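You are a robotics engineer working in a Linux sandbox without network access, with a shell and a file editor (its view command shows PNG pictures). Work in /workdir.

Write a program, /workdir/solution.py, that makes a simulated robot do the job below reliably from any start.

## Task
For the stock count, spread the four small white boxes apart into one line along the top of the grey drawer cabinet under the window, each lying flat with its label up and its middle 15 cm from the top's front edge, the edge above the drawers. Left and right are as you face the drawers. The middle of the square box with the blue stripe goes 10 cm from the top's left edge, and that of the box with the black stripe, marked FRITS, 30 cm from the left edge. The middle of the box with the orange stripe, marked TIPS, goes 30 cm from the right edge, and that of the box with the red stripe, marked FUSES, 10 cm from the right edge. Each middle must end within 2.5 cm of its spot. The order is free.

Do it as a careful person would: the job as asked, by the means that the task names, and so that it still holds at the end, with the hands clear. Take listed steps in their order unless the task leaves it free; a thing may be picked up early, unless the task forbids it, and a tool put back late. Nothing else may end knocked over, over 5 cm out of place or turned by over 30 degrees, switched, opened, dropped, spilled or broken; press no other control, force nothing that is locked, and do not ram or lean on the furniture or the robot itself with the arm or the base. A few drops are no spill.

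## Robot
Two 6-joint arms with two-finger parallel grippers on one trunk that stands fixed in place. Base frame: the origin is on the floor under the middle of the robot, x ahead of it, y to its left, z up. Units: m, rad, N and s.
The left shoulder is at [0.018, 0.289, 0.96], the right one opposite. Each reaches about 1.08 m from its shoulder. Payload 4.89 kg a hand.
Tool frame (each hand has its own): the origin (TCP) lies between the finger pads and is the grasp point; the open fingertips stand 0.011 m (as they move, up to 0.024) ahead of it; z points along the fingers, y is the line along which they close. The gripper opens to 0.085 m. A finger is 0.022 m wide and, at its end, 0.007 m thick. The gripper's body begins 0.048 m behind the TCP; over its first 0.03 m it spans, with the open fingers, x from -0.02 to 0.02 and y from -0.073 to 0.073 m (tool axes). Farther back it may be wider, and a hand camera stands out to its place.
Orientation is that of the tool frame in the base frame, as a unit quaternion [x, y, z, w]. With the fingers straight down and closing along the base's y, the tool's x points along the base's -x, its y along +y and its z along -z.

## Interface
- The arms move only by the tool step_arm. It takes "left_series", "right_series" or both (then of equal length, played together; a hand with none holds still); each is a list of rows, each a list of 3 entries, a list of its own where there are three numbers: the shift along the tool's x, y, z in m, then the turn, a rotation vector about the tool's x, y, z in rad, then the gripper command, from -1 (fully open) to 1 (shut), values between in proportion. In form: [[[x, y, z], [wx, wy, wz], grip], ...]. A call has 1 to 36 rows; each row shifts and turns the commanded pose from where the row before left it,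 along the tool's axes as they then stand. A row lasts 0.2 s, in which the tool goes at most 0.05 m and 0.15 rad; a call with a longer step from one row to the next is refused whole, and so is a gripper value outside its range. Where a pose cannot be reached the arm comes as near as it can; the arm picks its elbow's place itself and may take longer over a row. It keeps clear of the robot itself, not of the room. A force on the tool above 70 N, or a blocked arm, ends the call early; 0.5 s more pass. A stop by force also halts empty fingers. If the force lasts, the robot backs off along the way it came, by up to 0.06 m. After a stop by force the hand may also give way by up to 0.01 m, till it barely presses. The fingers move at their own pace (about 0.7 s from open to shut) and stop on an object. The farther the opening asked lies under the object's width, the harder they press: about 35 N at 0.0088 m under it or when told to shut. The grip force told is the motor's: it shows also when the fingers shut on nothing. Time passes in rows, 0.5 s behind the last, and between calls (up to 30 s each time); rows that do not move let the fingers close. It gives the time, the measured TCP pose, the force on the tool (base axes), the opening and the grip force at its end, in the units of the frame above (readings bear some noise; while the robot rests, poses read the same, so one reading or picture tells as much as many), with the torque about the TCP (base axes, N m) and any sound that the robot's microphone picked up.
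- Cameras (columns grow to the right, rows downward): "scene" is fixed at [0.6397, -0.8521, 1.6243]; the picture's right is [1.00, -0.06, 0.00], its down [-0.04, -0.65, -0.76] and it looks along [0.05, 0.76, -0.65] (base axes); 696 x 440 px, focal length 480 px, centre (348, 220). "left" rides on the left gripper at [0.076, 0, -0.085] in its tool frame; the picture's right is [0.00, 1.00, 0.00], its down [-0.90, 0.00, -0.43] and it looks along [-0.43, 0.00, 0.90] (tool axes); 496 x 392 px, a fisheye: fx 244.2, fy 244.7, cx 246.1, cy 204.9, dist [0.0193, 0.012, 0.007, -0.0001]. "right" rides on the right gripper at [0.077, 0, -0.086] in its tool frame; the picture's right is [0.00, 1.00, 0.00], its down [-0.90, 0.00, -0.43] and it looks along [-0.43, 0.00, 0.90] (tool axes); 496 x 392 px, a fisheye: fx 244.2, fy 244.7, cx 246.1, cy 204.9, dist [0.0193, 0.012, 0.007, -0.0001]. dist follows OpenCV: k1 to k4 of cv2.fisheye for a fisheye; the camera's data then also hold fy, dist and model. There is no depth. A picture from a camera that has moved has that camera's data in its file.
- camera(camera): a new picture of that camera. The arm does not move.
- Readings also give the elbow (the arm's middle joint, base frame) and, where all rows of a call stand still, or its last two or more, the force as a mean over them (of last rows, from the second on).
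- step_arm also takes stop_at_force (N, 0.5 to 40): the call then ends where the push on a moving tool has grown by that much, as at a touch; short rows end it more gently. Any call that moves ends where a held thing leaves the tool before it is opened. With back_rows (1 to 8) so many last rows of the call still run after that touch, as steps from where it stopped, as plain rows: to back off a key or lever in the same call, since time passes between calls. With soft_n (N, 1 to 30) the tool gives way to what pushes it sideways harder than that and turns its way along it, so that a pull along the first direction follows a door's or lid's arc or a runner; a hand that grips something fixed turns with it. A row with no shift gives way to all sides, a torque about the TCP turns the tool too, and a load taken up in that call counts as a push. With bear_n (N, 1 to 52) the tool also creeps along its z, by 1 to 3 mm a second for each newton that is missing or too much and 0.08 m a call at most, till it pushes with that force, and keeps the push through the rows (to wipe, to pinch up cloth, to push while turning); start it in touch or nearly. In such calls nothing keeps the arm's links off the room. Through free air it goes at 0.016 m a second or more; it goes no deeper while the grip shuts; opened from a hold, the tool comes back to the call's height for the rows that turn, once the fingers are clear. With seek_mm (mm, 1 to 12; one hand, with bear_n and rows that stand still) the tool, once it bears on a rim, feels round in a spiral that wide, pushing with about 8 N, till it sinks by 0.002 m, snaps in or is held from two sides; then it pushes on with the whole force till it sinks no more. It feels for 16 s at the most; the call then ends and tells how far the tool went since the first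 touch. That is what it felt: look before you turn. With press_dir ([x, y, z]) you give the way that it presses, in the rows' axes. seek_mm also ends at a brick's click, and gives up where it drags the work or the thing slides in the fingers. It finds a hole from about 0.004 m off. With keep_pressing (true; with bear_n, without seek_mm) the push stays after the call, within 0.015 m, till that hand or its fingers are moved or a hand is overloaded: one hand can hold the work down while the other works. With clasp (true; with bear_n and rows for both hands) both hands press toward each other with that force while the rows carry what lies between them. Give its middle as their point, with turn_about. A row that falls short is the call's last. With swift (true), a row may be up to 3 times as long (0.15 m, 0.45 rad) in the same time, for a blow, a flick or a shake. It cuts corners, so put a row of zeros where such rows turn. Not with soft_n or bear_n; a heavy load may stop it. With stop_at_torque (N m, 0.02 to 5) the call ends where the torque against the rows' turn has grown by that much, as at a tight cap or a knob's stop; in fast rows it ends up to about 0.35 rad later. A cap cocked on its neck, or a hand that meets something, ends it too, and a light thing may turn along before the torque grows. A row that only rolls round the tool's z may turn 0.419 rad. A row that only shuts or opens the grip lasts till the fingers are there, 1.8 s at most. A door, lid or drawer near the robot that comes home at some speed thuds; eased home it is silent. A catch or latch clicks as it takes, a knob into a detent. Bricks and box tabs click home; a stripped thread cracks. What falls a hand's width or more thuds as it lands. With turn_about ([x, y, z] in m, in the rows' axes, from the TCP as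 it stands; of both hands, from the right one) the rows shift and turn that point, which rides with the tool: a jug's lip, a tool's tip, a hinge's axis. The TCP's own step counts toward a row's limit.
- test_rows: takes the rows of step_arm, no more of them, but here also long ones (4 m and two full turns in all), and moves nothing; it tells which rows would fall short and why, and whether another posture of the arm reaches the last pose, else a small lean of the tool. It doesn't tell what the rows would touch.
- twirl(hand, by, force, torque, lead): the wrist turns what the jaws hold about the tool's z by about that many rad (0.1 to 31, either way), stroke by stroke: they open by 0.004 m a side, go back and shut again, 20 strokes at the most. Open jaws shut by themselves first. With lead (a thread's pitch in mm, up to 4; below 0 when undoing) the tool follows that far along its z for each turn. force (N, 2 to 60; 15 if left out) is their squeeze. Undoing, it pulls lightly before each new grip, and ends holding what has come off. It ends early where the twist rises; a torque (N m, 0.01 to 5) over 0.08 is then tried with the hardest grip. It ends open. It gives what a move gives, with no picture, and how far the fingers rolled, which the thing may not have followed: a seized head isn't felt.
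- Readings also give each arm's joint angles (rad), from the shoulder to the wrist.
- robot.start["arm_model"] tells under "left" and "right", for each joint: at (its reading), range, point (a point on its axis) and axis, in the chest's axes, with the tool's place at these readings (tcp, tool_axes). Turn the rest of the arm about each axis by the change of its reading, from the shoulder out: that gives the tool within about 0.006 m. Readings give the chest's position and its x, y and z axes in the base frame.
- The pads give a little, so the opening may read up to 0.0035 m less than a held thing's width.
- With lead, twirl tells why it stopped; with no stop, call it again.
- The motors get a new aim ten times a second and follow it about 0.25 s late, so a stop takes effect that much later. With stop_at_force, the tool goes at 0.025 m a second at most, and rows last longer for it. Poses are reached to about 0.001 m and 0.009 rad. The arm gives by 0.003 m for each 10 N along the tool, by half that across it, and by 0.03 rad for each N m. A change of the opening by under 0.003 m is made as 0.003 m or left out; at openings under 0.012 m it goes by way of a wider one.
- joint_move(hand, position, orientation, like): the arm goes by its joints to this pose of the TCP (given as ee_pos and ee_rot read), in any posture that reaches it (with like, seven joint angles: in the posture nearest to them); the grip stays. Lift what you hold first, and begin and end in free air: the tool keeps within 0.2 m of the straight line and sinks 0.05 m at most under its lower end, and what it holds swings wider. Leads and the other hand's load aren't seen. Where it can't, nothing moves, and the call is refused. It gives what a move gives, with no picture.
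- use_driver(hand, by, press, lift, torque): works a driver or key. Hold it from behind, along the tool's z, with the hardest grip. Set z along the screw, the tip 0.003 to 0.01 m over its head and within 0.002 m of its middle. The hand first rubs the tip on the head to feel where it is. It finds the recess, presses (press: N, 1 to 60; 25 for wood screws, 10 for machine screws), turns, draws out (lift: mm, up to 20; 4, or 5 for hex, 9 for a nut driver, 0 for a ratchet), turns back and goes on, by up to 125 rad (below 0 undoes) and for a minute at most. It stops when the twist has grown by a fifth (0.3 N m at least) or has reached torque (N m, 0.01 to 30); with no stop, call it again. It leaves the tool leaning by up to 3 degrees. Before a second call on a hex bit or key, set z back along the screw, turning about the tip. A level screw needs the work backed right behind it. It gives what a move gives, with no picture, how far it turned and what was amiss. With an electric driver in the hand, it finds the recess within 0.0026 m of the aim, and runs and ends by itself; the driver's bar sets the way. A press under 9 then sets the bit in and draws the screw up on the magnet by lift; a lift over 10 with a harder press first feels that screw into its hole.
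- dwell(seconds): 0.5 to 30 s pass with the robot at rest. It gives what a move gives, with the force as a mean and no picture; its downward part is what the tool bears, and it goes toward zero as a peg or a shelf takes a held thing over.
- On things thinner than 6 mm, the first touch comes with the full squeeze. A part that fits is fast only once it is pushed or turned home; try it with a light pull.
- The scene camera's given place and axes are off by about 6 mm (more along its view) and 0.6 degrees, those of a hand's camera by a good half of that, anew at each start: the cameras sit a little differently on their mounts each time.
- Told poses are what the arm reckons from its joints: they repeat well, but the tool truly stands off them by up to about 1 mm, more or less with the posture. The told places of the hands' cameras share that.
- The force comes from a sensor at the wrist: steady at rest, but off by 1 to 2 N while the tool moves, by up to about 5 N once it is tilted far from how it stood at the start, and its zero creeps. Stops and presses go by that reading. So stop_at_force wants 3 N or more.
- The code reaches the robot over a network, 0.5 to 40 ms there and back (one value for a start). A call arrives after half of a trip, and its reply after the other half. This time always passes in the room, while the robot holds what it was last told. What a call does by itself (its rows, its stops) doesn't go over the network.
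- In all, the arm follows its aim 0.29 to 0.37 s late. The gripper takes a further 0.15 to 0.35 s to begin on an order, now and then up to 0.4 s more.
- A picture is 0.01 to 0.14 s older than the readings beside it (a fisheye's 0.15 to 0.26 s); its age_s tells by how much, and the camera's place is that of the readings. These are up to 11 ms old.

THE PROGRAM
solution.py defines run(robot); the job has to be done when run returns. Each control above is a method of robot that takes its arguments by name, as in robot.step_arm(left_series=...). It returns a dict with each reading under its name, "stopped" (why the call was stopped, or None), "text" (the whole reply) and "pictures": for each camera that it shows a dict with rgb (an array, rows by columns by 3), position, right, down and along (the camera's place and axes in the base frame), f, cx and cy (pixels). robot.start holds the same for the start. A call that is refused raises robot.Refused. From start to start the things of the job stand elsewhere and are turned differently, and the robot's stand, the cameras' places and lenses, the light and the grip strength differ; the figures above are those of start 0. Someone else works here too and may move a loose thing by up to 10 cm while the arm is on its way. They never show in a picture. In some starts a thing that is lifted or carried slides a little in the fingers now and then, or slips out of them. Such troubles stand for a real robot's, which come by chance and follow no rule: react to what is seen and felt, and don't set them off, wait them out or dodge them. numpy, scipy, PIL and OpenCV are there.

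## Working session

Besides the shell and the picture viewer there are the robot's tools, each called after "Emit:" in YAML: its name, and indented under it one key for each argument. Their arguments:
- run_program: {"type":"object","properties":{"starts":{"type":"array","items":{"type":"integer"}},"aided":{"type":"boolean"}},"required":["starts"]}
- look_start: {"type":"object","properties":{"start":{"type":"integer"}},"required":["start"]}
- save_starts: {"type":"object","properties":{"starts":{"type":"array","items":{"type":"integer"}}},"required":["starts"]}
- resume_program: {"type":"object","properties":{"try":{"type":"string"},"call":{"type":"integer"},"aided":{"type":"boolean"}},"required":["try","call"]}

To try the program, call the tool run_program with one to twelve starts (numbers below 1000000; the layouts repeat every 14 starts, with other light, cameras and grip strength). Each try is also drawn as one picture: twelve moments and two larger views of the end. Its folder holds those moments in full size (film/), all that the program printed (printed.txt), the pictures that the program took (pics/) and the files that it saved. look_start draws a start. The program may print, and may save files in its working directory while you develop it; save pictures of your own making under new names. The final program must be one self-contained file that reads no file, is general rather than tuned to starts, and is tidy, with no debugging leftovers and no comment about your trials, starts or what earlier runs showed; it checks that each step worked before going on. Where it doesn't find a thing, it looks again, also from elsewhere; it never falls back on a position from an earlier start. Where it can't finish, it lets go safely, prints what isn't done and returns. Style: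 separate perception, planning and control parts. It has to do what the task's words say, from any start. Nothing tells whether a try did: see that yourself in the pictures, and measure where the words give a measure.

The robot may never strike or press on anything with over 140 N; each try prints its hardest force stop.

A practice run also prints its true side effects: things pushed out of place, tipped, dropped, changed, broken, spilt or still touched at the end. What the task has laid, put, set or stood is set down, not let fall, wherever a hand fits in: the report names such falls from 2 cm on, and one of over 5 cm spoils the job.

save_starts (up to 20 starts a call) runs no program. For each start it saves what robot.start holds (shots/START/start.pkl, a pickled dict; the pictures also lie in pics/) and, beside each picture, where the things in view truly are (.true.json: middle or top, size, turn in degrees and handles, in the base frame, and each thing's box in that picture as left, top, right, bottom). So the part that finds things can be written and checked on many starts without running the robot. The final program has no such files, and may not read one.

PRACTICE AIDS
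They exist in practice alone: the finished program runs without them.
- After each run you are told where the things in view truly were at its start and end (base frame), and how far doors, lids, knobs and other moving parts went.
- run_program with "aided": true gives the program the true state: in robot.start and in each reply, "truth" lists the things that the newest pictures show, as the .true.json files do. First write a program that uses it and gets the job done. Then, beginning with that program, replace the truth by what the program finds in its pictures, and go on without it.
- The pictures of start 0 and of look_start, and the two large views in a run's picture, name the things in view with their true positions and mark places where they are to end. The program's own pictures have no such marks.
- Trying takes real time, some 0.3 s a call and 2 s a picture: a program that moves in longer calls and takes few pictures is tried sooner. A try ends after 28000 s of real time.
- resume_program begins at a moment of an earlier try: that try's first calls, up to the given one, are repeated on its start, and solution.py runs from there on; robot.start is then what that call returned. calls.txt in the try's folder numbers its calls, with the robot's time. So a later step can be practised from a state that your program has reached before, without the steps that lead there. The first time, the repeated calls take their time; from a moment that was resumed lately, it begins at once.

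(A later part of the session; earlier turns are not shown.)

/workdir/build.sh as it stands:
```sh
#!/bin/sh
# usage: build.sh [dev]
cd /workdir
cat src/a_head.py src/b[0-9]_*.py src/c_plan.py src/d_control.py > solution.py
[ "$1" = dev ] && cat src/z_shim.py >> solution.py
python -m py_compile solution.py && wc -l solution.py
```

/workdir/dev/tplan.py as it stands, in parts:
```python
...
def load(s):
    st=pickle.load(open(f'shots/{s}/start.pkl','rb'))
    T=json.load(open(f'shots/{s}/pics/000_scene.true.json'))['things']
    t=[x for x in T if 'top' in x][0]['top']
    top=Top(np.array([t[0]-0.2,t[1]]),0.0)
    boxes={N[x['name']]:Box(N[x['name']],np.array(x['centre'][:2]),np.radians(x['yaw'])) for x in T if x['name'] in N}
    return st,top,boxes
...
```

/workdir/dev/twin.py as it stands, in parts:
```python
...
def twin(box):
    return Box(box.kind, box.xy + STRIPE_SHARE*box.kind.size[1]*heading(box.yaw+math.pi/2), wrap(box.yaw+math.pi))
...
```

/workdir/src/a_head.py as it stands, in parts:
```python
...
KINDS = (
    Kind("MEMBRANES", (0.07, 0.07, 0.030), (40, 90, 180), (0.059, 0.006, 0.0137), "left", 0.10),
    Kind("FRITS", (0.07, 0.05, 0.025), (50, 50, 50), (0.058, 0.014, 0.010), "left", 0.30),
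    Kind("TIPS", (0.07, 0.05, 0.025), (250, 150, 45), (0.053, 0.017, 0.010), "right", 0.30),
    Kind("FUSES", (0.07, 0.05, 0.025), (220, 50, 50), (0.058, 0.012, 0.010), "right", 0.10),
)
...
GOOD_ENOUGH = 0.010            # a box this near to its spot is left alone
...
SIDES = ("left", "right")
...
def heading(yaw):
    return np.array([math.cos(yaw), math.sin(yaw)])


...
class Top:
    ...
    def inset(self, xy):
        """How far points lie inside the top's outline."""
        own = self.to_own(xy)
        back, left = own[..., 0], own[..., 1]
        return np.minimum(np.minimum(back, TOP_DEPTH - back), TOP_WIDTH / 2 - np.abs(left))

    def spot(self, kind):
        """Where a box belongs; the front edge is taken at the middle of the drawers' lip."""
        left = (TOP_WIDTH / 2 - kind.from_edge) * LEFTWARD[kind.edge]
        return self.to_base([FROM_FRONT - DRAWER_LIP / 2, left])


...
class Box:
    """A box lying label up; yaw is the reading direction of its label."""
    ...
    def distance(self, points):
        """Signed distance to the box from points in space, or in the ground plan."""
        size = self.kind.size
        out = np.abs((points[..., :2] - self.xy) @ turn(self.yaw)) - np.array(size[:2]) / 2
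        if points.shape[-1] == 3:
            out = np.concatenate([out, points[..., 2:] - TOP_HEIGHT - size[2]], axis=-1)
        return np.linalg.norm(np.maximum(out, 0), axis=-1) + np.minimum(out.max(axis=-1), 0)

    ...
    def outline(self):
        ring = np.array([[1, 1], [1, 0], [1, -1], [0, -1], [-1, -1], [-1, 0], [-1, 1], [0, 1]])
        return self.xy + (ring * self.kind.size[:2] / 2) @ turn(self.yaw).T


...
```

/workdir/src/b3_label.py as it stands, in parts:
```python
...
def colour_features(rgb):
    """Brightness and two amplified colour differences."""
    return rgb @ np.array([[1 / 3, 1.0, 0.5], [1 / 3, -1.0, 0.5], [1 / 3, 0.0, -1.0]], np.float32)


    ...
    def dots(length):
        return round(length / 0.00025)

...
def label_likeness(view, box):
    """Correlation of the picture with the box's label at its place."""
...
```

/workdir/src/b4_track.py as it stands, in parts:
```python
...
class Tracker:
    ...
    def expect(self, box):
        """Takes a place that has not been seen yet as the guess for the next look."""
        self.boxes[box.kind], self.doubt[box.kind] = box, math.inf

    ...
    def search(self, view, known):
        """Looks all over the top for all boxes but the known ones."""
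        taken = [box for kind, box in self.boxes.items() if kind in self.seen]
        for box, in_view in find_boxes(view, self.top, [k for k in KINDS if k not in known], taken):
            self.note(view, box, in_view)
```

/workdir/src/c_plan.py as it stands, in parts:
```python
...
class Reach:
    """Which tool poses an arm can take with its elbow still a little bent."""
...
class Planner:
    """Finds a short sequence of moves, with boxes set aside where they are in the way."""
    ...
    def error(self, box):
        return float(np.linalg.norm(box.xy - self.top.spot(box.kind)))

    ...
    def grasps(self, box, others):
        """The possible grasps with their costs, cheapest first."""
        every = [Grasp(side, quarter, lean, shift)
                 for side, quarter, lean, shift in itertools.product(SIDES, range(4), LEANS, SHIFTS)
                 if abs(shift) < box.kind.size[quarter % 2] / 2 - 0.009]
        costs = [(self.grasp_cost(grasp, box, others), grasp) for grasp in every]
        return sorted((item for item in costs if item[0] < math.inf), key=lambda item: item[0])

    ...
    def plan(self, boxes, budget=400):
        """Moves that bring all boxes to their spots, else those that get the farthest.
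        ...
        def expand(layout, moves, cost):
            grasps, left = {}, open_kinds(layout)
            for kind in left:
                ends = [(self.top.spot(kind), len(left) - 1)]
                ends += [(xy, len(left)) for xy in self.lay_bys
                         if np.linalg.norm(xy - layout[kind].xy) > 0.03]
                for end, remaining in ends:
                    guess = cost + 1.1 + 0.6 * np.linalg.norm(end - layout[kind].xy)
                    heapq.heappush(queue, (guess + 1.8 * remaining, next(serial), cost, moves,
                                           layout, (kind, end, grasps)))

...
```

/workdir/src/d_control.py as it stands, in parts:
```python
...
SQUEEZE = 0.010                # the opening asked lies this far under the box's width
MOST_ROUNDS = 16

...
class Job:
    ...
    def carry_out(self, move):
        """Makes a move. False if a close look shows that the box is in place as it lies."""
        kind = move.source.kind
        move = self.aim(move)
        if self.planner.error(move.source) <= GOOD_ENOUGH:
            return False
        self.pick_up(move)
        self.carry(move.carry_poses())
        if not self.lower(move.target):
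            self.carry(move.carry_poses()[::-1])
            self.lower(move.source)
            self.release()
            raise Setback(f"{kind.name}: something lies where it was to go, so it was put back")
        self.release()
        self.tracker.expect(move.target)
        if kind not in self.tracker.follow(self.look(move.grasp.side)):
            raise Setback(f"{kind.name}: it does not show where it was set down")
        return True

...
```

```bash
cd /workdir && for s in 27 28; do grep -v "stop\]" runs/013_start$s/out.txt | cut -c1-150 | sed -n '7,40p'; echo; done
```

```text
   [9] pick_up 0.0489
dropped -0.015 [('tips box', [0.777, -0.258, 0.956], 43, 180.0)]
   [10] get_bearings (array([ 0.618, -0.1  ]), 0.17, 'MEM(0.857 -0.151 -179) FUS(0.875 -0.061 94) FRI(0.758 -0.300 178) TIP(0.742 -0.060 179)')
   [19] survey MEM(0.856 -0.150 179) FUS(0.876 -0.055 95) FRI(0.759 -0.300 -179)
   [20] aim ('MEMBRANES', 'right', 3, 27, 0.0, np.float64(1.32), array([2.1, 0.6]), array([0.759, 0.2  ]))
   [21] pick_up 0.0683
   [21] lower (np.True_, array([ 0. , -0.6, -0.3]))
   [22] carry_out [-0.7 -0.7]
   [23] aim ('FRITS', 'right', 2, 0, 0.0, np.float64(0.88), array([-1.2, -0.4]), array([0.76, 0.  ]))
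   [23] pick_up raised
   [23] carry_out raised
FRITS: the fingers met something on the way down; looking again.
   [32] survey MEM(0.759 0.200 91) FUS(0.876 -0.055 95) FRI(0.757 -0.302 179)
   [33] aim ('FRITS', 'right', 3, 0, 0.0, np.float64(1.04), array([2.5, 0. ]), array([0.76, 0.  ]))
   [34] pick_up 0.0683
   [34] lower (np.True_, array([-0.4, -0.1,  1.4]))
   [35] carry_out [-0.6 -0.2]
   [36] aim ('FUSES', 'right', 3, 12, 0.0, np.float64(1.02), array([-0.9, -2.7]), array([ 0.761, -0.4  ]))
   [37] pick_up 0.0699
   [37] lower (np.True_, array([0.7, 0.5, 0.3]))
   [38] carry_out [0.8 0.4]
   [41] survey MEM(0.758 0.200 90) FUS(0.762 -0.399 90) FRI(0.759 0.000 90) TIP(0.779 -0.256 179)
   [42] aim ('TIPS', 'right', 2, 0, 0.0, np.float64(0.74), array([-1.2,  0.4]), array([ 0.76, -0.2 ]))
   [43] pick_up 0.0491
   [43] lower (np.True_, array([ 0.2, -0.2,  0.3]))
   [44] carry_out [ 0.9 -0.2]
   [47] survey MEM(0.759 0.200 91) FUS(0.762 -0.398 90) FRI(0.759 0.000 90) TIP(0.761 -0.200 -179)
Done: MEMBRANES lies 0.0 cm from its spot.
Done: FRITS lies 0.1 cm from its spot.
Done: TIPS lies 0.1 cm from its spot.
Done: FUSES lies 0.1 cm from its spot.
robot time 228.3 cpu 25.4 pictures 48

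   [9] pick_up 0.0488
dropped -0.003 [('frits box', [0.76, 0.049, 0.954], 32, -179.0)]
   [10] get_bearings (array([ 0.618, -0.101]), 0.23, 'MEM(0.870 -0.164 179) FUS(0.843 -0.054 -80) FRI(0.757 -0.155 179) TIP(0.761 0.100 -179)')
   [19] survey MEM(0.873 -0.165 -179) FUS(0.842 -0.053 -80) FRI(0.761 0.048 -178)? TIP(0.760 0.099 -179)
   [20] aim ('FUSES', 'right', 2, 12, 0.0, np.float64(1.01), array([ 0. , -2.1]), array([ 0.761, -0.4  ]))
   [21] pick_up 0.05
   [21] lower (np.True_, array([ 0.9, -0.1,  1.3]))
   [22] carry_out [2.7 0. ]
   [23] aim raised
   [23] carry_out raised
FRITS: it does not show where it was; looking again.
   [32] survey MEM(0.873 -0.165 -179) FUS(0.764 -0.400 179) TIP(0.760 0.099 -179) FRI(0.762 0.048 -179)?
   [33] aim raised
   [33] carry_out raised
FRITS: it does not show where it was; looking again.
   [42] survey MEM(0.872 -0.165 -179) FUS(0.764 -0.400 179) TIP(0.761 0.100 -179) FRI(0.763 0.048 179)?
   [43] aim ('FRITS', 'left', 3, 0, 0.0, np.float64(1.14), array([ 0.6, -7.3]), array([ 0.76, -0.  ]))
   [44] pick_up 0.0688
   [44] lower (np.True_, array([0.3, 0.1, 0.7]))
   [45] carry_out [14.8 -0.7]
   [46] aim ('MEMBRANES', 'right', 3, 33, -0.015, np.float64(1.64), array([-0.4, -1.5]), array([0.759, 0.2  ]))
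   [47] pick_up 0.0684
   [47] lower (np.True_, array([-0. ,  0.4, -0.1]))
   [48] carry_out [3.3 0. ]
   [49] aim ('TIPS', 'left', 2, 27, 0.0, np.float64(1.19), array([0., 0.]), array([ 0.76, -0.2 ]))
   [50] pick_up 0.0488
   [50] lower (np.True_, array([-0.5, -0.3,  0.4]))
   [51] carry_out [-2.1 -0.3]
   [54] survey MEM(0.760 0.198 91) FUS(0.764 -0.400 179) TIP(0.760 -0.201 179) FRI(0.774 -0.001 90)
   [55] aim ('FRITS', 'left', 0, 0, 0.0, np.float64(0.77), array([ 0.8, -1.3]), array([ 0.76, -0.  ]))
   [56] pick_up 0.0488
   [56] lower (np.True_, array([-0.6,  0.2, -0.5]))
   [57] carry_out [ 1.  -0.2]
   [60] survey MEM(0.760 0.199 91) FUS(0.764 -0.400 179) TIP(0.760 -0.201 179) FRI(0.761 -0.001 0)
```

```bash
cd /workdir && ./build.sh && awk 'length>100{print FILENAME": "FNR": "length}' solution.py; python -m pyflakes solution.py 2>&1 | head; python -m pycodestyle --max-line-length=100 solution.py 2>&1 | head -20; python - <<'EOF'
import ast,re,collections
src=open('solution.py').read();t=ast.parse(src)
words=collections.Counter(re.findall(r'[A-Za-z_]\w*',src))
defs=[n.name for n in ast.walk(t) if isinstance(n,(ast.FunctionDef,ast.ClassDef))]
defs+=[x.id for n in ast.walk(t) if isinstance(n,ast.Assign) for tt in n.targets for x in ast.walk(tt) if isinstance(x,ast.Name)]
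defs+=[x.attr for n in ast.walk(t) if isinstance(n,ast.Assign) for tt in n.targets for x in ast.walk(tt) if isinstance(x,ast.Attribute)]
print('used once:',sorted({d for d in defs if words[d]<2}))
# blank-line conventions
L=src.split('\n')
for i,l in enumerate(L):
    if i>2 and l and not l[0].isspace() and not l.startswith((')','#')):
        j=i-1
        while L[j]=='': j-=1
        if L[j].startswith(' ') and (i-j-1) not in (0,2): print('blank lines before',i+1,i-j-1,l[:40])
EOF
grep -n "^# " solution.py
```

```text
1215 solution.py
solution.py: 466: 103
solution.py: 545: 101
solution.py: 874: 101
solution.py: 1057: 103
solution.py: 1180: 101
python3.13: No module named pyflakes
python3.13: No module named pycodestyle
used once: []
blank lines before 351 1 STRIPE_SHARE = 0.19            # of the 
blank lines before 430 1 COARSE, FINE = 0.003, 0.0015   # pixel s
blank lines before 532 3 def rival_likeness(view, box):
19:# --------------------------------------------------------------------------------------
20:# The job and the things in it
21:# --------------------------------------------------------------------------------------
166:# --------------------------------------------------------------------------------------
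167:# Perception
168:# --------------------------------------------------------------------------------------
631:# --------------------------------------------------------------------------------------
632:# Planning
633:# --------------------------------------------------------------------------------------
883:# --------------------------------------------------------------------------------------
884:# Control
885:# --------------------------------------------------------------------------------------
892:# Where the left hand looks from, the right one mirrored: back from the front edge, out from
893:# the middle, height over the top, yaw and lean in degrees. The first is the overview.
```

```bash
cd /workdir && cat > dev/person.py <<'EOF'
import glob,re,numpy as np
for f in sorted(glob.glob('runs/0[01][0-9]_*/out.txt')):
    if f[5:8] in('010','011','013'): continue
    prev=None;pend=None;moved=set()
    for l in open(f):
        if '] survey' in l:
            cur={m[0]:np.array([float(m[1]),float(m[2])]) for m in re.findall(r'(\w{3})\((\S+) (\S+) \S+\)',l)}
            if pend and prev and pend[:3] in cur and pend[:3] in prev and pend[:3] not in moved:
                print(f[5:-8],pend,prev[pend[:3]],(cur[pend[:3]]-prev[pend[:3]]).round(3),np.linalg.norm(cur[pend[:3]]-prev[pend[:3]]).round(3))
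            prev=cur;pend=None;moved=set()
        m=re.match(r"(\w+): (it does not show|the fingers)",l)
        if m: pend=m.group(1)
        m=re.search(r"aim \('(\w{3})",l)
        if m: last=m.group(1)
        if '] lower' in l: moved.add(last)
EOF
python dev/person.py
```

```text
009_start103 FRITS [ 0.792 -0.089] [ 0.038 -0.058] 0.069
009_start105 FRITS [0.758 0.007] [ 0.015 -0.08 ] 0.081
009_start109 TIPS [0.756 0.057] [0.045 0.057] 0.073
009_start110 TIPS [0.738 0.038] [0.035 0.072] 0.08
009_start113 MEMBRANES [ 0.843 -0.063] [0.041 0.079] 0.089
009_start114 FRITS [ 0.795 -0.099] [-0.064  0.042] 0.077
012_start115 FUSES [ 0.93  -0.003] [0.068 0.057] 0.089
012_start118 FRITS [ 0.758 -0.157] [-0.03  -0.058] 0.065
012_start122 TIPS [ 0.739 -0.012] [-0.033  0.073] 0.08
012_start124 TIPS [0.742 0.041] [0.028 0.047] 0.055
012_start125 FRITS [ 0.757 -0.159] [-0.057 -0.006] 0.057
```

```bash
cd /workdir && head -50 dev/tplan3.py; sed -n '464,467p;543,546p;873,876p;1055,1058p;1176,1184p' solution.py
```

```text
from dev.tplan2 import *
import dev.tplan as TP
def job(s):
    st,top,boxes=load(s);R={h:Reach(st,h) for h in SIDES};pl=Planner(top,R)
    t=time.time();mv=pl.plan(boxes);t=time.time()-t
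    X,ok=stats(pl,boxes,mv);return X,ok,t,[round(math.degrees(m.grasp.lean)) for m in mv]
from multiprocessing import Pool
A=Pool(2).map(job,range(14));X=np.vstack([a[0] for a in A])
print(X[:,:3].sum(0),len(X),all(a[1] for a in A),np.sort(X[:,3])[:8],'%.1f'%max(a[2] for a in A),np.mean(sum([a[3] for a in A],[])))
    label = np.pad(label, ((margin, margin), (margin, margin), (0, 0)), constant_values=0.7)
    label = cv2.GaussianBlur(label, (0, 0), dots(0.0014))
    small = cv2.resize(label, None, fx=1 / dots(cell), fy=1 / dots(cell), interpolation=cv2.INTER_AREA)
    features = colour_features(small)
    shift = STRIPE_SHARE * box.kind.size[1] * heading(box.yaw + math.pi / 2)
    twin = fit_box(view, Box(box.kind, box.xy + shift, box.yaw + math.pi), 0.002, 0.04)
    if twin[1] > support + 0.04 and label_likeness(view, twin[0]) > label_likeness(view, box) - 0.15:
        return twin
                budget -= 1
                layout, moves, cost = {**layout, kind: move.target}, moves + [move], cost + move.cost
                remaining = len(open_kinds(layout))
                if remaining < farthest[0]:
            self.corrections["scene"] = calibrate_scene_camera(scene, boxes, hand_views)
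        for box in boxes:
            self.tracker.expect(replace(box, xy=box.xy + (self.corrections["scene"] @ scene.axes)[:2]))

        self.get_bearings()
        self.survey()
        for _ in range(MOST_ROUNDS):
            try:
                if not any([self.carry_out(move) for move in self.planner.plan(self.tracker.boxes)]):
                    return
            except Setback as setback:
                print(f"{setback}; looking again.")
            self.survey()
```

```bash
cd /workdir && python - <<'EOF'
def sub(f,a,b):
    s=open(f).read(); assert s.count(a)==1,(f,a,s.count(a)); open(f,'w').write(s.replace(a,b))
sub('src/b3_label.py','''    small = cv2.resize(label, None, fx=1 / dots(cell), fy=1 / dots(cell), interpolation=cv2.INTER_AREA)
    features = colour_features(small)
''','''    scale = 1 / dots(cell)
    features = colour_features(cv2.resize(label, None, fx=scale, fy=scale,
                                          interpolation=cv2.INTER_AREA))
''')
sub('src/b4_track.py','''    if twin[1] > support + 0.04 and label_likeness(view, twin[0]) > label_likeness(view, box) - 0.15:
        return twin
    return fit
''','''    as_alike = label_likeness(view, twin[0]) > label_likeness(view, box) - 0.15
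    return twin if as_alike and twin[1] > support + 0.04 else fit
''')
sub('src/c_plan.py','''                layout, moves, cost = {**layout, kind: move.target}, moves + [move], cost + move.cost
''','''                layout = {**layout, kind: move.target}
                moves, cost = moves + [move], cost + move.cost
''')
sub('src/d_control.py','''        for box in boxes:
            self.tracker.expect(replace(box, xy=box.xy + (self.corrections["scene"] @ scene.axes)[:2]))
''','''        shift = (self.corrections["scene"] @ scene.axes)[:2]
        for box in boxes:
            self.tracker.expect(replace(box, xy=box.xy + shift))
''')
sub('src/d_control.py','''            try:
                if not any([self.carry_out(move) for move in self.planner.plan(self.tracker.boxes)]):
                    return
''','''            try:
                made = [self.carry_out(move) for move in self.planner.plan(self.tracker.boxes)]
                if not any(made):
                    return
''')
sub('src/d_control.py','MOST_ROUNDS = 16','MOST_ROUNDS = 20')
for f in ('b2_box','b3_label','b4_track','c_plan','d_control'):
    s=open(f'src/{f}.py').read().strip('\n'); open(f'src/{f}.py','w').write('\n\n'+s+'\n')
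s=open('src/b1_view.py').read().strip('\n'); open('src/b1_view.py','w').write('\n\n'+s+'\n')
s=open('src/a_head.py').read().strip('\n'); open('src/a_head.py','w').write(s+'\n')
EOF
./build.sh && awk 'length>100{print FILENAME": "FNR": "length}' solution.py; sed -n 160,175p solution.py; python - <<'EOF'
import re
s=open('/workdir/solution.py').read()
print(len(re.findall(r'\n{4,}',s)))
EOF
cat dev/tplan4.py | head -40; python -m dev.tplan3
```

```text
1220 solution.py

def block_points(block, counts):
    spans = [np.linspace(low, high, n) for (low, high), n in zip(block, counts)]
    return np.stack(np.meshgrid(*spans), axis=-1).reshape(-1, 3)


# --------------------------------------------------------------------------------------
# Perception
# --------------------------------------------------------------------------------------

def edge_field(rgb):
    """Thin edges as vectors at twice their normal's angle, of length 1 where they are clear."""
    smooth = cv2.GaussianBlur(np.sqrt(rgb + 0.02), (0, 0), 1.0)
    dx, dy = (cv2.Sobel(smooth, cv2.CV_32F, *order, scale=1 / 8) for order in ((1, 0), (0, 1)))
    field = np.stack([(dx * dx - dy * dy).mean(axis=2), (2 * dx * dy).mean(axis=2)], axis=-1)
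    energy = np.linalg.norm(field, axis=-1) + 1e-12
0
from dev.tplan2 import *
st,top,boxes=load(3);R={h:Reach(st,h) for h in SIDES};pl=Planner(top,R)
print('top',top.front)
for k in KINDS[:2]:
  for y in (-0.25,-0.12,-0.05,0.0,0.1):
    o=''
    for x in np.arange(0.97,1.055,0.01):
        n=0
        for yaw in range(0,180,15):
            b=Box(k,np.array([x,y]),math.radians(yaw));n+=pl.best_move(b,top.spot(k),[],pl.grasps(b,[])) is not None or pl.best_move(b,pl.lay_bys[2],[],pl.grasps(b,[])) is not None
        o+=' %2d'%n
    print(k.name[:3],y,o)
[23.188  0.     0.096] 70 True [0.001 0.005 0.005 0.007 0.008 0.008 0.009 0.009] 0.4 13.185714285714285
```

```bash
cd /workdir && cat > dev/tplan5.py <<'EOF'
from dev.tplan2 import *
def job(n):
    rng=np.random.default_rng(n)
    st,top,boxes=load(n%14);R={h:Reach(st,h) for h in SIDES};pl=Planner(top,R)
    mv=pl.plan(boxes);i=rng.integers(len(mv)) if rng.random()<0.5 else 0
    for m in mv[:i]: boxes={**boxes,m.source.kind:m.target}
    k=mv[i].source.kind
    for _ in range(200):
        b=Box(k,boxes[k].xy+rng.uniform(0.05,0.10)*heading(rng.uniform(0,6.283)),boxes[k].yaw+rng.uniform(-0.3,0.3))
        oth=[o for kk,o in boxes.items() if kk!=k]
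        if top.inset(b.outline()).min()>0 and all(min(o.distance(b.outline()).min(),b.distance(o.outline()).min())>0.003 for o in oth): break
    boxes={**boxes,k:b};t=time.time();mv=pl.plan(boxes);t=time.time()-t
    end=dict(boxes)
    for m in mv: end[m.source.kind]=m.target
    return n,all(pl.error(x)<=0.01 for x in end.values()),t,len(mv),k.name,b.xy.round(3),round(math.degrees(b.yaw))
from multiprocessing import Pool
A=Pool(2).map(job,range(700))
print('fail',sum(not a[1] for a in A),'of',len(A),'max t',max(a[2] for a in A),np.bincount([a[3] for a in A]))
for a in A:
    if not a[1]: print(a)
EOF
time OMP_NUM_THREADS=1 python -m dev.tplan5
```

```text
fail 1 of 700 max t 4.915250062942505 [  0  58  67  60 174 341]
(632, False, 4.915250062942505, 2, 'MEMBRANES', array([ 0.879, -0.193]), 140)
real	3m17.920s
user	6m27.313s
sys	0m0.520s
```

```bash
cd /workdir && cat > dev/tplan6.py <<'EOF'
from dev.tplan2 import *
n=632
rng=np.random.default_rng(n)
st,top,boxes=load(n%14);R={h:Reach(st,h) for h in SIDES};pl=Planner(top,R)
mv=pl.plan(boxes);i=rng.integers(len(mv)) if rng.random()<0.5 else 0
for m in mv[:i]: boxes={**boxes,m.source.kind:m.target}
k=mv[i].source.kind
for _ in range(200):
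    b=Box(k,boxes[k].xy+rng.uniform(0.05,0.10)*heading(rng.uniform(0,6.283)),boxes[k].yaw+rng.uniform(-0.3,0.3))
    oth=[o for kk,o in boxes.items() if kk!=k]
    if top.inset(b.outline()).min()>0 and all(min(o.distance(b.outline()).min(),b.distance(o.outline()).min())>0.003 for o in oth): break
boxes={**boxes,k:b}
print(top.front)
for k,b in boxes.items():
    oth=[o for kk,o in boxes.items() if kk!=k]
    g=pl.grasps(b,oth);print(k.name,b.xy.round(3),round(math.degrees(b.yaw)),pl.error(b),len(g),g[:2])
mv=pl.plan(boxes)
print([(m.source.kind.name,m.target.xy.round(3)) for m in mv])
end=dict(boxes)
for m in mv: end[m.source.kind]=m.target
mv=pl.plan(end)
print([(m.source.kind.name,m.target.xy.round(3)) for m in mv])
EOF
python -m dev.tplan6
```

```text
[ 0.666 -0.05 ]
MEMBRANES [ 0.879 -0.193] 140 0.44858294464737614 0 []
FUSES [0.918 0.004] -94 0.3706966414738607 38 [(np.float64(0.22607590764310026), Grasp(side='left', quarter=1, lean=np.float64(0.47123889803846897), shift=0.0)), (np.float64(0.22607590764310026), Grasp(side='right', quarter=1, lean=np.float64(0.47123889803846897), shift=0.0))]
FRITS [ 0.806 -0.25 ] -180 0.3000066665925943 72 [(np.float64(0.0), Grasp(side='right', quarter=2, lean=np.float64(0.0), shift=0.0)), (np.float64(0.004810325483160615), Grasp(side='right', quarter=2, lean=np.float64(0.20943951023931956), shift=0.0))]
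TIPS [ 0.808 -0.15 ] -180 0.0 73 [(np.float64(0.0), Grasp(side='right', quarter=2, lean=np.float64(0.0), shift=0.0)), (np.float64(0.004810325483160615), Grasp(side='right', quarter=2, lean=np.float64(0.20943951023931956), shift=0.0))]
[('FUSES', array([ 0.808, -0.35 ])), ('FRITS', array([0.808, 0.05 ]))]
[('MEMBRANES', array([0.808, 0.25 ]))]
```

```bash
cd /workdir && python - <<'EOF'
def sub(f,a,b):
    s=open(f).read(); assert s.count(a)==1,(f,a,s.count(a)); open(f,'w').write(s.replace(a,b))
sub('src/c_plan.py','''            for kind in left:
                ends = [(self.top.spot(kind), len(left) - 1)]
                ends += [(xy, len(left)) for xy in self.lay_bys
                         if np.linalg.norm(xy - layout[kind].xy) > 0.03]
''','''            for kind in layout if left else []:
                ends = [(self.top.spot(kind), len(left) - 1)] if kind in left else []
                ends += [(xy, len({kind, *left})) for xy in self.lay_bys
                         if np.linalg.norm(xy - layout[kind].xy) > 0.03]
''')
sub('src/d_control.py','''        if self.planner.error(move.source) <= GOOD_ENOUGH:
''','''        if max(self.planner.error(box) for box in (move.source, move.target)) <= GOOD_ENOUGH:
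''')
EOF
./build.sh; cat > dev/tplan7.py <<'EOF'
from dev.tplan2 import *
def job(n):
    rng=np.random.default_rng(n)
    st,top,boxes=load(n%14);R={h:Reach(st,h) for h in SIDES};pl=Planner(top,R)
    boxes={k:Box(k,top.spot(k),rng.integers(4)*math.pi/2) for k in KINDS}
    k=KINDS[rng.integers(4)];oth=[o for kk,o in boxes.items() if kk!=k]
    for _ in range(2000):
        b=Box(k,oth[rng.integers(3)].xy+rng.uniform(0.05,0.11)*heading(rng.uniform(0,6.283)),rng.uniform(-3.2,3.2))
        g=min(min(o.distance(b.outline()).min(),b.distance(o.outline()).min()) for o in oth)
        if top.inset(b.outline()).min()>0 and 0<g<0.01: break
    boxes[k]=b;t=time.time();mv=pl.plan(boxes);t=time.time()-t
    end=dict(boxes)
    for m in mv: end[m.source.kind]=m.target
    return n,all(pl.error(x)<=0.01 for x in end.values()),t,len(mv),k.name,b.xy.round(3),round(math.degrees(b.yaw))
from multiprocessing import Pool
A=Pool(2).map(job,range(300))
print('fail',sum(not a[1] for a in A),'of',len(A),'max t',max(a[2] for a in A),np.bincount([a[3] for a in A]))
for a in A:
    if not a[1]: print(a)
EOF
head -12 dev/tplan2.py | cut -c1-150; time OMP_NUM_THREADS=1 python -m dev.tplan7; python -m dev.tplan3
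```

```text
1220 solution.py
from dev.tplan import *
np.set_printoptions(precision=3,suppress=True,linewidth=200)
def overlap(m,others):
    a,b,c=m.carry_poses();out=[];W=[]
    p0=m.grasp.pose(m.source);rel=(m.source.xy-p0.position[:2])@turn(p0.yaw)
    for p,q in ((a,b),(b,c)):
        L=np.linalg.norm(p.position-q.position)
        for t in np.linspace(0,1,25):
            x=p.towards(q,t);bx=Box(m.source.kind,x.position[:2]+turn(x.yaw)@rel,x.yaw-m.grasp.quarter*math.pi/2)
            out.append(min(min(o.distance(bx.outline()).min(),bx.distance(o.outline()).min()) for o in others));W.append(L/25)
    out,W=np.array(out),np.array(W)
    return W.sum(),W[out<0].sum(),W[out<0.008].sum(),out.min()
fail 0 of 300 max t 4.546203851699829 [  0 214  73  13]
[23.188  0.     0.096] 70 True [0.001 0.005 0.005 0.007 0.008 0.008 0.009 0.009] 0.4 13.185714285714285
real	0m25.388s
user	0m47.528s
sys	0m0.235s
```

```bash
cd /workdir && ./build.sh && tail -12 solution.py && grep -c "pickle\|open(\|truth" solution.py; md5sum solution.py
```

```text
1220 solution.py
            verdict = "Done" if error <= TOLERANCE else "Not done"
            print(f"{verdict}: {kind.name} lies {100 * error:.1f} cm from its spot.")


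def run(robot):
    job = Job(robot)
    for step in (job.do, job.withdraw):
        try:
            step()
        except (Trouble, robot.Refused) as trouble:
            print(f"Stopped: {trouble}")
    job.report()
0
e99cebd0bdebb2177c698ae95ddeeeae  solution.py
```

Emit:
run_program:
  starts: [2001,2002,2003,2004,2005,2006,2007,2008,2009,2010,2011,2012]

```text
start 2001: the program ran to its end; ended at 133 s after 74 calls; force stops 0; side effects: none; picture: runs/014_start2001/film.png
truly, at the start (base frame, m): membrane box middle [0.856, -0.15, 0.945], turned 180.0 degrees; archive cabinet top top [0.816, -0.1, 0.93], turned -90.0 degrees; fuses box middle [0.875, -0.058, 0.942], turned 95.0 degrees; frits box middle [0.758, -0.156, 0.942], turned 158.0 degrees; tips box middle [0.741, -0.06, 0.942], turned 180.0 degrees; archive jul drawer middle [0.722, -0.297, 0.829], slid to 0.0 (shut 0.0, open 0.3); archive jan drawer middle [0.722, 0.097, 0.829], slid to 0.0 (shut 0.0, open 0.3)
truly, at the end (base frame, m): membrane box middle [0.762, 0.202, 0.945], turned 90.0 degrees; archive cabinet top top [0.816, -0.1, 0.93], turned -90.0 degrees; fuses box middle [0.758, -0.398, 0.942], turned 90.0 degrees; frits box middle [0.759, 0.003, 0.942], turned 180.0 degrees; tips box middle [0.757, -0.197, 0.942], turned -180.0 degrees
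truly, parts that move: archive jul drawer slides from 0 (shut) to 300 (open) mm: 0 at the start, 0 to 0 on the way, 0 at the end; archive jan drawer slides from 0 (shut) to 300 (open) mm: 0 at the start, 0 to 0 on the way, 0 at the end; archive aug drawer slides from 0 (shut) to 300 (open) mm: 0 at the start, 0 to 0 on the way, 0 at the end; archive feb drawer slides from 0 (shut) to 300 (open) mm: 0 at the start, 0 to 0 on the way, 0 at the end; archive sep drawer slides from 0 (shut) to 300 (open) mm: 0 at the start, 0 to 0 on the way, 0 at the end; archive mar drawer slides from 0 (shut) to 300 (open) mm: 0 at the start, 0 to 0 on the way, 0 at the end
Done: MEMBRANES lies 0.2 cm from its spot.
Done: FRITS lies 0.0 cm from its spot.
Done: TIPS lies 0.1 cm from its spot.
Done: FUSES lies 0.0 cm from its spot.

start 2002: the program ran to its end; ended at 228 s after 119 calls; force stops 0; side effects: none; picture: runs/014_start2002/film.png
truly, at the start (base frame, m): membrane box middle [0.871, -0.165, 0.945], turned 180.0 degrees; archive cabinet top top [0.816, -0.1, 0.93], turned -90.0 degrees; fuses box middle [0.841, -0.054, 0.942], turned -80.0 degrees; frits box middle [0.756, -0.155, 0.942], turned 180.0 degrees; tips box middle [0.736, -0.072, 0.942], turned -126.0 degrees; archive jan drawer middle [0.722, 0.097, 0.829], slid to 0.0 (shut 0.0, open 0.3); archive jul drawer middle [0.722, -0.297, 0.829], slid to 0.0 (shut 0.0, open 0.3)
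truly, at the end (base frame, m): membrane box middle [0.76, 0.198, 0.945], turned 90.0 degrees; archive cabinet top top [0.816, -0.1, 0.93], turned -90.0 degrees; fuses box middle [0.76, -0.403, 0.942], turned -180.0 degrees; frits box middle [0.76, -0.002, 0.942], turned 180.0 degrees; tips box middle [0.757, -0.203, 0.942], turned 180.0 degrees
truly, parts that move: archive jan drawer slides from 0 (shut) to 300 (open) mm: 0 at the start, 0 to 0 on the way, 0 at the end; archive jul drawer slides from 0 (shut) to 300 (open) mm: 0 at the start, 0 to 0 on the way, 0 at the end; archive feb drawer slides from 0 (shut) to 300 (open) mm: 0 at the start, 0 to 0 on the way, 0 at the end; archive aug drawer slides from 0 (shut) to 300 (open) mm: 0 at the start, 0 to 0 on the way, 0 at the end; archive mar drawer slides from 0 (shut) to 300 (open) mm: 0 at the start, 0 to 0 on the way, 0 at the end; archive sep drawer slides from 0 (shut) to 300 (open) mm: 0 at the start, 0 to 0 on the way, 0 at the end
TIPS: it does not show where it was; looking again.
FRITS: it slipped out of the fingers; looking again.
TIPS: it slipped out of the fingers; looking again.
Done: MEMBRANES lies 0.1 cm from its spot.
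Done: FRITS lies 0.1 cm from its spot.
Done: TIPS lies 0.1 cm from its spot.
Done: FUSES lies 0.2 cm from its spot.

start 2003: the program ran to its end; ended at 153 s after 84 calls; force stops 0; side effects: none; picture: runs/014_start2003/film.png
truly, at the start (base frame, m): membrane box middle [0.843, -0.062, 0.945], turned 152.0 degrees; archive cabinet top top [0.816, 0.0, 0.93], turned -90.0 degrees; fuses box middle [0.87, 0.051, 0.942], turned 120.0 degrees; frits box middle [0.738, -0.04, 0.942], turned 180.0 degrees; tips box middle [0.738, 0.04, 0.942], turned 180.0 degrees; archive jul drawer middle [0.722, -0.197, 0.829], slid to 0.0 (shut 0.0, open 0.3); archive jan drawer middle [0.723, 0.197, 0.829], slid to 0.0 (shut 0.0, open 0.3)
truly, at the end (base frame, m): membrane box middle [0.756, 0.299, 0.945], turned -179.0 degrees; archive cabinet top top [0.816, 0.0, 0.93], turned -90.0 degrees; fuses box middle [0.76, -0.301, 0.942], turned 90.0 degrees; frits box middle [0.759, 0.099, 0.942], turned -179.0 degrees; tips box middle [0.76, -0.101, 0.942], turned -180.0 degrees
truly, parts that move: archive jul drawer slides from 0 (shut) to 300 (open) mm: 0 at the start, 0 to 0 on the way, 0 at the end; archive jan drawer slides from 0 (shut) to 300 (open) mm: 0 at the start, 0 to 0 on the way, 0 at the end; archive feb drawer slides from 0 (shut) to 300 (open) mm: 0 at the start, 0 to 0 on the way, 0 at the end; archive aug drawer slides from 0 (shut) to 300 (open) mm: 0 at the start, 0 to 0 on the way, 0 at the end; archive mar drawer slides from 0 (shut) to 300 (open) mm: 0 at the start, 0 to 0 on the way, 0 at the end; archive sep drawer slides from 0 (shut) to 300 (open) mm: 0 at the start, 0 to 0 on the way, 0 at the end
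TIPS: it does not show where it was; looking again.
Done: MEMBRANES lies 0.1 cm from its spot.
Done: FRITS lies 0.1 cm from its spot.
Done: TIPS lies 0.1 cm from its spot.
Done: FUSES lies 0.2 cm from its spot.

start 2004: the program ran to its end; ended at 141 s after 76 calls; force stops 0; side effects: none; picture: runs/014_start2004/film.png
truly, at the start (base frame, m): membrane box middle [0.915, -0.116, 0.945], turned 153.0 degrees; archive cabinet top top [0.866, -0.05, 0.93], turned -90.0 degrees; fuses box middle [0.918, 0.004, 0.942], turned -94.0 degrees; frits box middle [0.795, -0.098, 0.942], turned 108.0 degrees; tips box middle [0.826, -0.01, 0.942], turned 180.0 degrees; archive jan drawer middle [0.773, 0.147, 0.829], slid to 0.0 (shut 0.0, open 0.3)
truly, at the end (base frame, m): membrane box middle [0.809, 0.252, 0.945], turned -179.0 degrees; archive cabinet top top [0.866, -0.05, 0.93], turned -90.0 degrees; fuses box middle [0.807, -0.349, 0.942], turned -90.0 degrees; frits box middle [0.809, 0.051, 0.942], turned -180.0 degrees; tips box middle [0.807, -0.148, 0.942], turned 180.0 degrees
truly, parts that move: archive jan drawer slides from 0 (shut) to 300 (open) mm: 0 at the start, 0 to 0 on the way, 0 at the end; archive jul drawer slides from 0 (shut) to 300 (open) mm: 0 at the start, 0 to 0 on the way, 0 at the end; archive aug drawer slides from 0 (shut) to 300 (open) mm: 0 at the start, 0 to 0 on the way, 0 at the end; archive feb drawer slides from 0 (shut) to 300 (open) mm: 0 at the start, 0 to 0 on the way, 0 at the end; archive sep drawer slides from 0 (shut) to 300 (open) mm: 0 at the start, 0 to 0 on the way, 0 at the end; archive mar drawer slides from 0 (shut) to 300 (open) mm: 0 at the start, 0 to 0 on the way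, 0 at the end
Done: MEMBRANES lies 0.1 cm from its spot.
Done: FRITS lies 0.1 cm from its spot.
Done: TIPS lies 0.0 cm from its spot.
Done: FUSES lies 0.1 cm from its spot.

start 2005: the program ran to its end; ended at 144 s after 76 calls; force stops 0; side effects: none; picture: runs/014_start2005/film.png
truly, at the start (base frame, m): membrane box middle [0.912, -0.112, 0.945], turned -9.0 degrees; archive cabinet top top [0.866, -0.05, 0.93], turned -90.0 degrees; fuses box middle [0.929, -0.003, 0.942], turned 74.0 degrees; frits box middle [0.794, -0.09, 0.942], turned -180.0 degrees; tips box middle [0.794, -0.01, 0.942], turned -180.0 degrees; archive jul drawer middle [0.772, -0.247, 0.829], slid to 0.0 (shut 0.0, open 0.3); archive jan drawer middle [0.772, 0.147, 0.829], slid to 0.0 (shut 0.0, open 0.3)
truly, at the end (base frame, m): membrane box middle [0.812, 0.25, 0.945], turned 0.0 degrees; archive cabinet top top [0.866, -0.05, 0.93], turned -90.0 degrees; fuses box middle [0.812, -0.349, 0.942], turned 0.0 degrees; frits box middle [0.809, 0.051, 0.942], turned -180.0 degrees; tips box middle [0.811, -0.148, 0.942], turned -179.0 degrees
truly, parts that move: archive jul drawer slides from 0 (shut) to 300 (open) mm: 0 at the start, 0 to 0 on the way, 0 at the end; archive jan drawer slides from 0 (shut) to 300 (open) mm: 0 at the start, 0 to 0 on the way, 0 at the end; archive aug drawer slides from 0 (shut) to 300 (open) mm: 0 at the start, 0 to 0 on the way, 0 at the end; archive feb drawer slides from 0 (shut) to 300 (open) mm: 0 at the start, 0 to 0 on the way, 0 at the end; archive sep drawer slides from 0 (shut) to 300 (open) mm: 0 at the start, 0 to 0 on the way, 0 at the end; archive mar drawer slides from 0 (shut) to 300 (open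) mm: 0 at the start, 0 to 0 on the way, 0 at the end
Done: MEMBRANES lies 0.2 cm from its spot.
Done: FRITS lies 0.1 cm from its spot.
Done: TIPS lies 0.1 cm from its spot.
Done: FUSES lies 0.1 cm from its spot.

start 2006: the program ran to its end; ended at 143 s after 76 calls; force stops 0; side effects: none; picture: runs/014_start2006/film.png
truly, at the start (base frame, m): membrane box middle [0.921, -0.081, 0.945], turned 180.0 degrees; archive cabinet top top [0.866, -0.05, 0.93], turned -90.0 degrees; fuses box middle [0.921, 0.019, 0.942], turned 180.0 degrees; frits box middle [0.797, -0.085, 0.942], turned -164.0 degrees; tips box middle [0.806, 0.009, 0.942], turned 180.0 degrees; archive jul drawer middle [0.772, -0.247, 0.829], slid to 0.0 (shut 0.0, open 0.3)
truly, at the end (base frame, m): membrane box middle [0.811, 0.25, 0.945], turned 180.0 degrees; archive cabinet top top [0.866, -0.05, 0.93], turned -90.0 degrees; fuses box middle [0.807, -0.351, 0.942], turned 180.0 degrees; frits box middle [0.81, 0.05, 0.942], turned 180.0 degrees; tips box middle [0.809, -0.15, 0.942], turned -180.0 degrees
truly, parts that move: archive jul drawer slides from 0 (shut) to 300 (open) mm: 0 at the start, 0 to 0 on the way, 0 at the end; archive jan drawer slides from 0 (shut) to 300 (open) mm: 0 at the start, 0 to 0 on the way, 0 at the end; archive aug drawer slides from 0 (shut) to 300 (open) mm: 0 at the start, 0 to 0 on the way, 0 at the end; archive feb drawer slides from 0 (shut) to 300 (open) mm: 0 at the start, 0 to 0 on the way, 0 at the end; archive sep drawer slides from 0 (shut) to 300 (open) mm: 0 at the start, 0 to 0 on the way, 0 at the end; archive mar drawer slides from 0 (shut) to 300 (open) mm: 0 at the start, 0 to 0 on the way,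 0 at the end
Done: MEMBRANES lies 0.2 cm from its spot.
Done: FRITS lies 0.0 cm from its spot.
Done: TIPS lies 0.0 cm from its spot.
Done: FUSES lies 0.2 cm from its spot.

start 2007: the program ran to its end; ended at 165 s after 91 calls; force stops 0; side effects: none; picture: runs/014_start2007/film.png
truly, at the start (base frame, m): membrane box middle [0.929, -0.086, 0.945], turned -23.0 degrees; archive cabinet top top [0.866, -0.05, 0.93], turned -90.0 degrees; fuses box middle [0.906, 0.0, 0.942], turned 180.0 degrees; frits box middle [0.791, -0.09, 0.942], turned 180.0 degrees; tips box middle [0.81, -0.01, 0.942], turned 166.0 degrees; archive jan drawer middle [0.773, 0.147, 0.829], slid to 0.0 (shut 0.0, open 0.3)
truly, at the end (base frame, m): membrane box middle [0.807, 0.249, 0.945], turned -1.0 degrees; archive cabinet top top [0.866, -0.05, 0.93], turned -90.0 degrees; fuses box middle [0.807, -0.349, 0.942], turned -179.0 degrees; frits box middle [0.807, 0.05, 0.942], turned 180.0 degrees; tips box middle [0.809, -0.152, 0.942], turned -180.0 degrees
truly, parts that move: archive jan drawer slides from 0 (shut) to 300 (open) mm: 0 at the start, 0 to 0 on the way, 0 at the end; archive jul drawer slides from 0 (shut) to 300 (open) mm: 0 at the start, 0 to 0 on the way, 0 at the end; archive feb drawer slides from 0 (shut) to 300 (open) mm: 0 at the start, 0 to 0 on the way, 0 at the end; archive aug drawer slides from 0 (shut) to 300 (open) mm: 0 at the start, 0 to 0 on the way, 0 at the end; archive mar drawer slides from 0 (shut) to 300 (open) mm: 0 at the start, 0 to 0 on the way, 0 at the end; archive sep drawer slides from 0 (shut) to 300 (open) mm: 0 at the start, 0 to 0 on the way, 0 at the end
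TIPS: it does not show between the fingers; looking again.
Done: MEMBRANES lies 0.2 cm from its spot.
Done: FRITS lies 0.2 cm from its spot.
Done: TIPS lies 0.2 cm from its spot.
Done: FUSES lies 0.1 cm from its spot.

start 2008: the program ran to its end; ended at 134 s after 74 calls; force stops 0; side effects: none; picture: runs/014_start2008/film.png
truly, at the start (base frame, m): membrane box middle [0.859, -0.145, 0.945], turned 173.0 degrees; archive cabinet top top [0.816, -0.1, 0.93], turned -90.0 degrees; fuses box middle [0.876, -0.051, 0.942], turned -16.0 degrees; frits box middle [0.756, -0.156, 0.942], turned -180.0 degrees; tips box middle [0.762, -0.059, 0.942], turned 37.0 degrees; archive jan drawer middle [0.722, 0.097, 0.829], slid to 0.0 (shut 0.0, open 0.3); archive jul drawer middle [0.722, -0.297, 0.829], slid to 0.0 (shut 0.0, open 0.3)
truly, at the end (base frame, m): membrane box middle [0.76, 0.201, 0.945], turned 180.0 degrees; archive cabinet top top [0.816, -0.1, 0.93], turned -90.0 degrees; fuses box middle [0.759, -0.399, 0.942], turned 0.0 degrees; frits box middle [0.76, 0.001, 0.942], turned -180.0 degrees; tips box middle [0.761, -0.199, 0.942], turned 0.0 degrees
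truly, parts that move: archive jan drawer slides from 0 (shut) to 300 (open) mm: 0 at the start, 0 to 0 on the way, 0 at the end; archive jul drawer slides from 0 (shut) to 300 (open) mm: 0 at the start, 0 to 0 on the way, 0 at the end; archive aug drawer slides from 0 (shut) to 300 (open) mm: 0 at the start, 0 to 0 on the way, 0 at the end; archive feb drawer slides from 0 (shut) to 300 (open) mm: 0 at the start, 0 to 0 on the way, 0 at the end; archive sep drawer slides from 0 (shut) to 300 (open) mm: 0 at the start, 0 to 0 on the way, 0 at the end; archive mar drawer slides from 0 (shut) to 300 (open) mm: 0 at the start, 0 to 0 on the way, 0 at the end
Done: MEMBRANES lies 0.0 cm from its spot.
Done: FRITS lies 0.0 cm from its spot.
Done: TIPS lies 0.1 cm from its spot.
Done: FUSES lies 0.1 cm from its spot.

start 2009: the program ran to its end; ended at 167 s after 88 calls; force stops 0; side effects: none; picture: runs/014_start2009/film.png
truly, at the start (base frame, m): membrane box middle [0.885, -0.045, 0.945], turned -157.0 degrees; archive cabinet top top [0.816, 0.0, 0.93], turned -90.0 degrees; fuses box middle [0.871, 0.063, 0.942], turned 180.0 degrees; frits box middle [0.756, -0.046, 0.942], turned 117.0 degrees; tips box middle [0.771, 0.052, 0.942], turned -139.0 degrees; archive jan drawer middle [0.723, 0.197, 0.829], slid to 0.0 (shut 0.0, open 0.3)
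truly, at the end (base frame, m): membrane box middle [0.757, 0.298, 0.945], turned -90.0 degrees; archive cabinet top top [0.816, 0.0, 0.93], turned -90.0 degrees; fuses box middle [0.76, -0.302, 0.942], turned -180.0 degrees; frits box middle [0.758, 0.098, 0.942], turned 180.0 degrees; tips box middle [0.758, -0.102, 0.942], turned 180.0 degrees
truly, parts that move: archive jan drawer slides from 0 (shut) to 300 (open) mm: 0 at the start, 0 to 0 on the way, 0 at the end; archive jul drawer slides from 0 (shut) to 300 (open) mm: 0 at the start, 0 to 0 on the way, 0 at the end; archive feb drawer slides from 0 (shut) to 300 (open) mm: 0 at the start, 0 to 0 on the way, 0 at the end; archive aug drawer slides from 0 (shut) to 300 (open) mm: 0 at the start, 0 to 0 on the way, 0 at the end; archive mar drawer slides from 0 (shut) to 300 (open) mm: 0 at the start, 0 to 0 on the way, 0 at the end; archive sep drawer slides from 0 (shut) to 300 (open) mm: 0 at the start, 0 to 0 on the way, 0 at the end
TIPS: it does not show between the fingers; looking again.
Done: MEMBRANES lies 0.2 cm from its spot.
Done: FRITS lies 0.1 cm from its spot.
Done: TIPS lies 0.0 cm from its spot.
Done: FUSES lies 0.2 cm from its spot.

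start 2010: the program ran to its end; ended at 149 s after 83 calls; force stops 0; side effects: none; picture: runs/014_start2010/film.png
truly, at the start (base frame, m): membrane box middle [0.862, -0.064, 0.945], turned 7.0 degrees; archive cabinet top top [0.816, 0.0, 0.93], turned -90.0 degrees; fuses box middle [0.891, 0.037, 0.942], turned 119.0 degrees; frits box middle [0.756, -0.04, 0.942], turned -180.0 degrees; tips box middle [0.756, 0.04, 0.942], turned -180.0 degrees; archive jul drawer middle [0.722, -0.197, 0.829], slid to 0.0 (shut 0.0, open 0.3); archive jan drawer middle [0.722, 0.197, 0.829], slid to 0.0 (shut 0.0, open 0.3)
truly, at the end (base frame, m): membrane box middle [0.759, 0.302, 0.945], turned 0.0 degrees; archive cabinet top top [0.816, 0.0, 0.93], turned -90.0 degrees; fuses box middle [0.758, -0.299, 0.942], turned 90.0 degrees; frits box middle [0.76, 0.101, 0.942], turned 180.0 degrees; tips box middle [0.759, -0.099, 0.942], turned -180.0 degrees
truly, parts that move: archive jul drawer slides from 0 (shut) to 300 (open) mm: 0 at the start, 0 to 0 on the way, 0 at the end; archive jan drawer slides from 0 (shut) to 300 (open) mm: 0 at the start, 0 to 0 on the way, 0 at the end; archive aug drawer slides from 0 (shut) to 300 (open) mm: 0 at the start, 0 to 0 on the way, 0 at the end; archive feb drawer slides from 0 (shut) to 300 (open) mm: 0 at the start, 0 to 0 on the way, 0 at the end; archive mar drawer slides from 0 (shut) to 300 (open) mm: 0 at the start, 0 to 0 on the way, 0 at the end; archive sep drawer slides from 0 (shut) to 300 (open) mm: 0 at the start, 0 to 0 on the way, 0 at the end
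FRITS: it does not show where it was; looking again.
Done: MEMBRANES lies 0.1 cm from its spot.
Done: FRITS lies 0.0 cm from its spot.
Done: TIPS lies 0.0 cm from its spot.
Done: FUSES lies 0.1 cm from its spot.

start 2011: the program ran to its end; ended at 145 s after 76 calls; force stops 0; side effects: none; picture: runs/014_start2011/film.png
truly, at the start (base frame, m): membrane box middle [0.871, -0.05, 0.945], turned 180.0 degrees; archive cabinet top top [0.816, 0.0, 0.93], turned -90.0 degrees; fuses box middle [0.871, 0.05, 0.942], turned 180.0 degrees; frits box middle [0.765, -0.048, 0.942], turned -82.0 degrees; tips box middle [0.756, 0.04, 0.942], turned 180.0 degrees; archive jul drawer middle [0.722, -0.197, 0.829], slid to 0.0 (shut 0.0, open 0.3)
truly, at the end (base frame, m): membrane box middle [0.758, 0.3, 0.945], turned 180.0 degrees; archive cabinet top top [0.816, 0.0, 0.93], turned -90.0 degrees; fuses box middle [0.758, -0.301, 0.942], turned -180.0 degrees; frits box middle [0.76, 0.099, 0.942], turned 0.0 degrees; tips box middle [0.76, -0.101, 0.942], turned -180.0 degrees
truly, parts that move: archive jul drawer slides from 0 (shut) to 300 (open) mm: 0 at the start, 0 to 0 on the way, 0 at the end; archive jan drawer slides from 0 (shut) to 300 (open) mm: 0 at the start, 0 to 0 on the way, 0 at the end; archive aug drawer slides from 0 (shut) to 300 (open) mm: 0 at the start, 0 to 0 on the way, 0 at the end; archive feb drawer slides from 0 (shut) to 300 (open) mm: 0 at the start, 0 to 0 on the way, 0 at the end; archive sep drawer slides from 0 (shut) to 300 (open) mm: 0 at the start, 0 to 0 on the way, 0 at the end; archive mar drawer slides from 0 (shut) to 300 (open) mm: 0 at the start, 0 to 0 on the way, 0 at the end
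Done: MEMBRANES lies 0.1 cm from its spot.
Done: FRITS lies 0.1 cm from its spot.
Done: TIPS lies 0.2 cm from its spot.
Done: FUSES lies 0.1 cm from its spot.

start 2012: the program ran to its end; ended at 165 s after 88 calls; force stops 0; side effects: none; picture: runs/014_start2012/film.png
truly, at the start (base frame, m): membrane box middle [0.877, -0.113, 0.945], turned -129.0 degrees; archive cabinet top top [0.816, -0.05, 0.93], turned -90.0 degrees; fuses box middle [0.844, 0.01, 0.942], turned 150.0 degrees; frits box middle [0.738, -0.09, 0.942], turned -180.0 degrees; tips box middle [0.738, -0.01, 0.942], turned -180.0 degrees
truly, at the end (base frame, m): membrane box middle [0.759, 0.25, 0.945], turned -90.0 degrees; archive cabinet top top [0.816, -0.05, 0.93], turned -90.0 degrees; fuses box middle [0.757, -0.348, 0.942], turned 180.0 degrees; frits box middle [0.76, 0.052, 0.942], turned 180.0 degrees; tips box middle [0.758, -0.148, 0.942], turned 180.0 degrees
truly, parts that move: archive jul drawer slides from 0 (shut) to 300 (open) mm: 0 at the start, 0 to 0 on the way, 0 at the end; archive jan drawer slides from 0 (shut) to 300 (open) mm: 0 at the start, 0 to 0 on the way, 0 at the end; archive aug drawer slides from 0 (shut) to 300 (open) mm: 0 at the start, 0 to 0 on the way, 0 at the end; archive feb drawer slides from 0 (shut) to 300 (open) mm: 0 at the start, 0 to 0 on the way, 0 at the end; archive sep drawer slides from 0 (shut) to 300 (open) mm: 0 at the start, 0 to 0 on the way, 0 at the end; archive mar drawer slides from 0 (shut) to 300 (open) mm: 0 at the start, 0 to 0 on the way, 0 at the end
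FRITS: it does not show between the fingers; looking again.
Done: MEMBRANES lies 0.1 cm from its spot.
Done: FRITS lies 0.1 cm from its spot.
Done: TIPS lies 0.2 cm from its spot.
Done: FUSES lies 0.2 cm from its spot.
```

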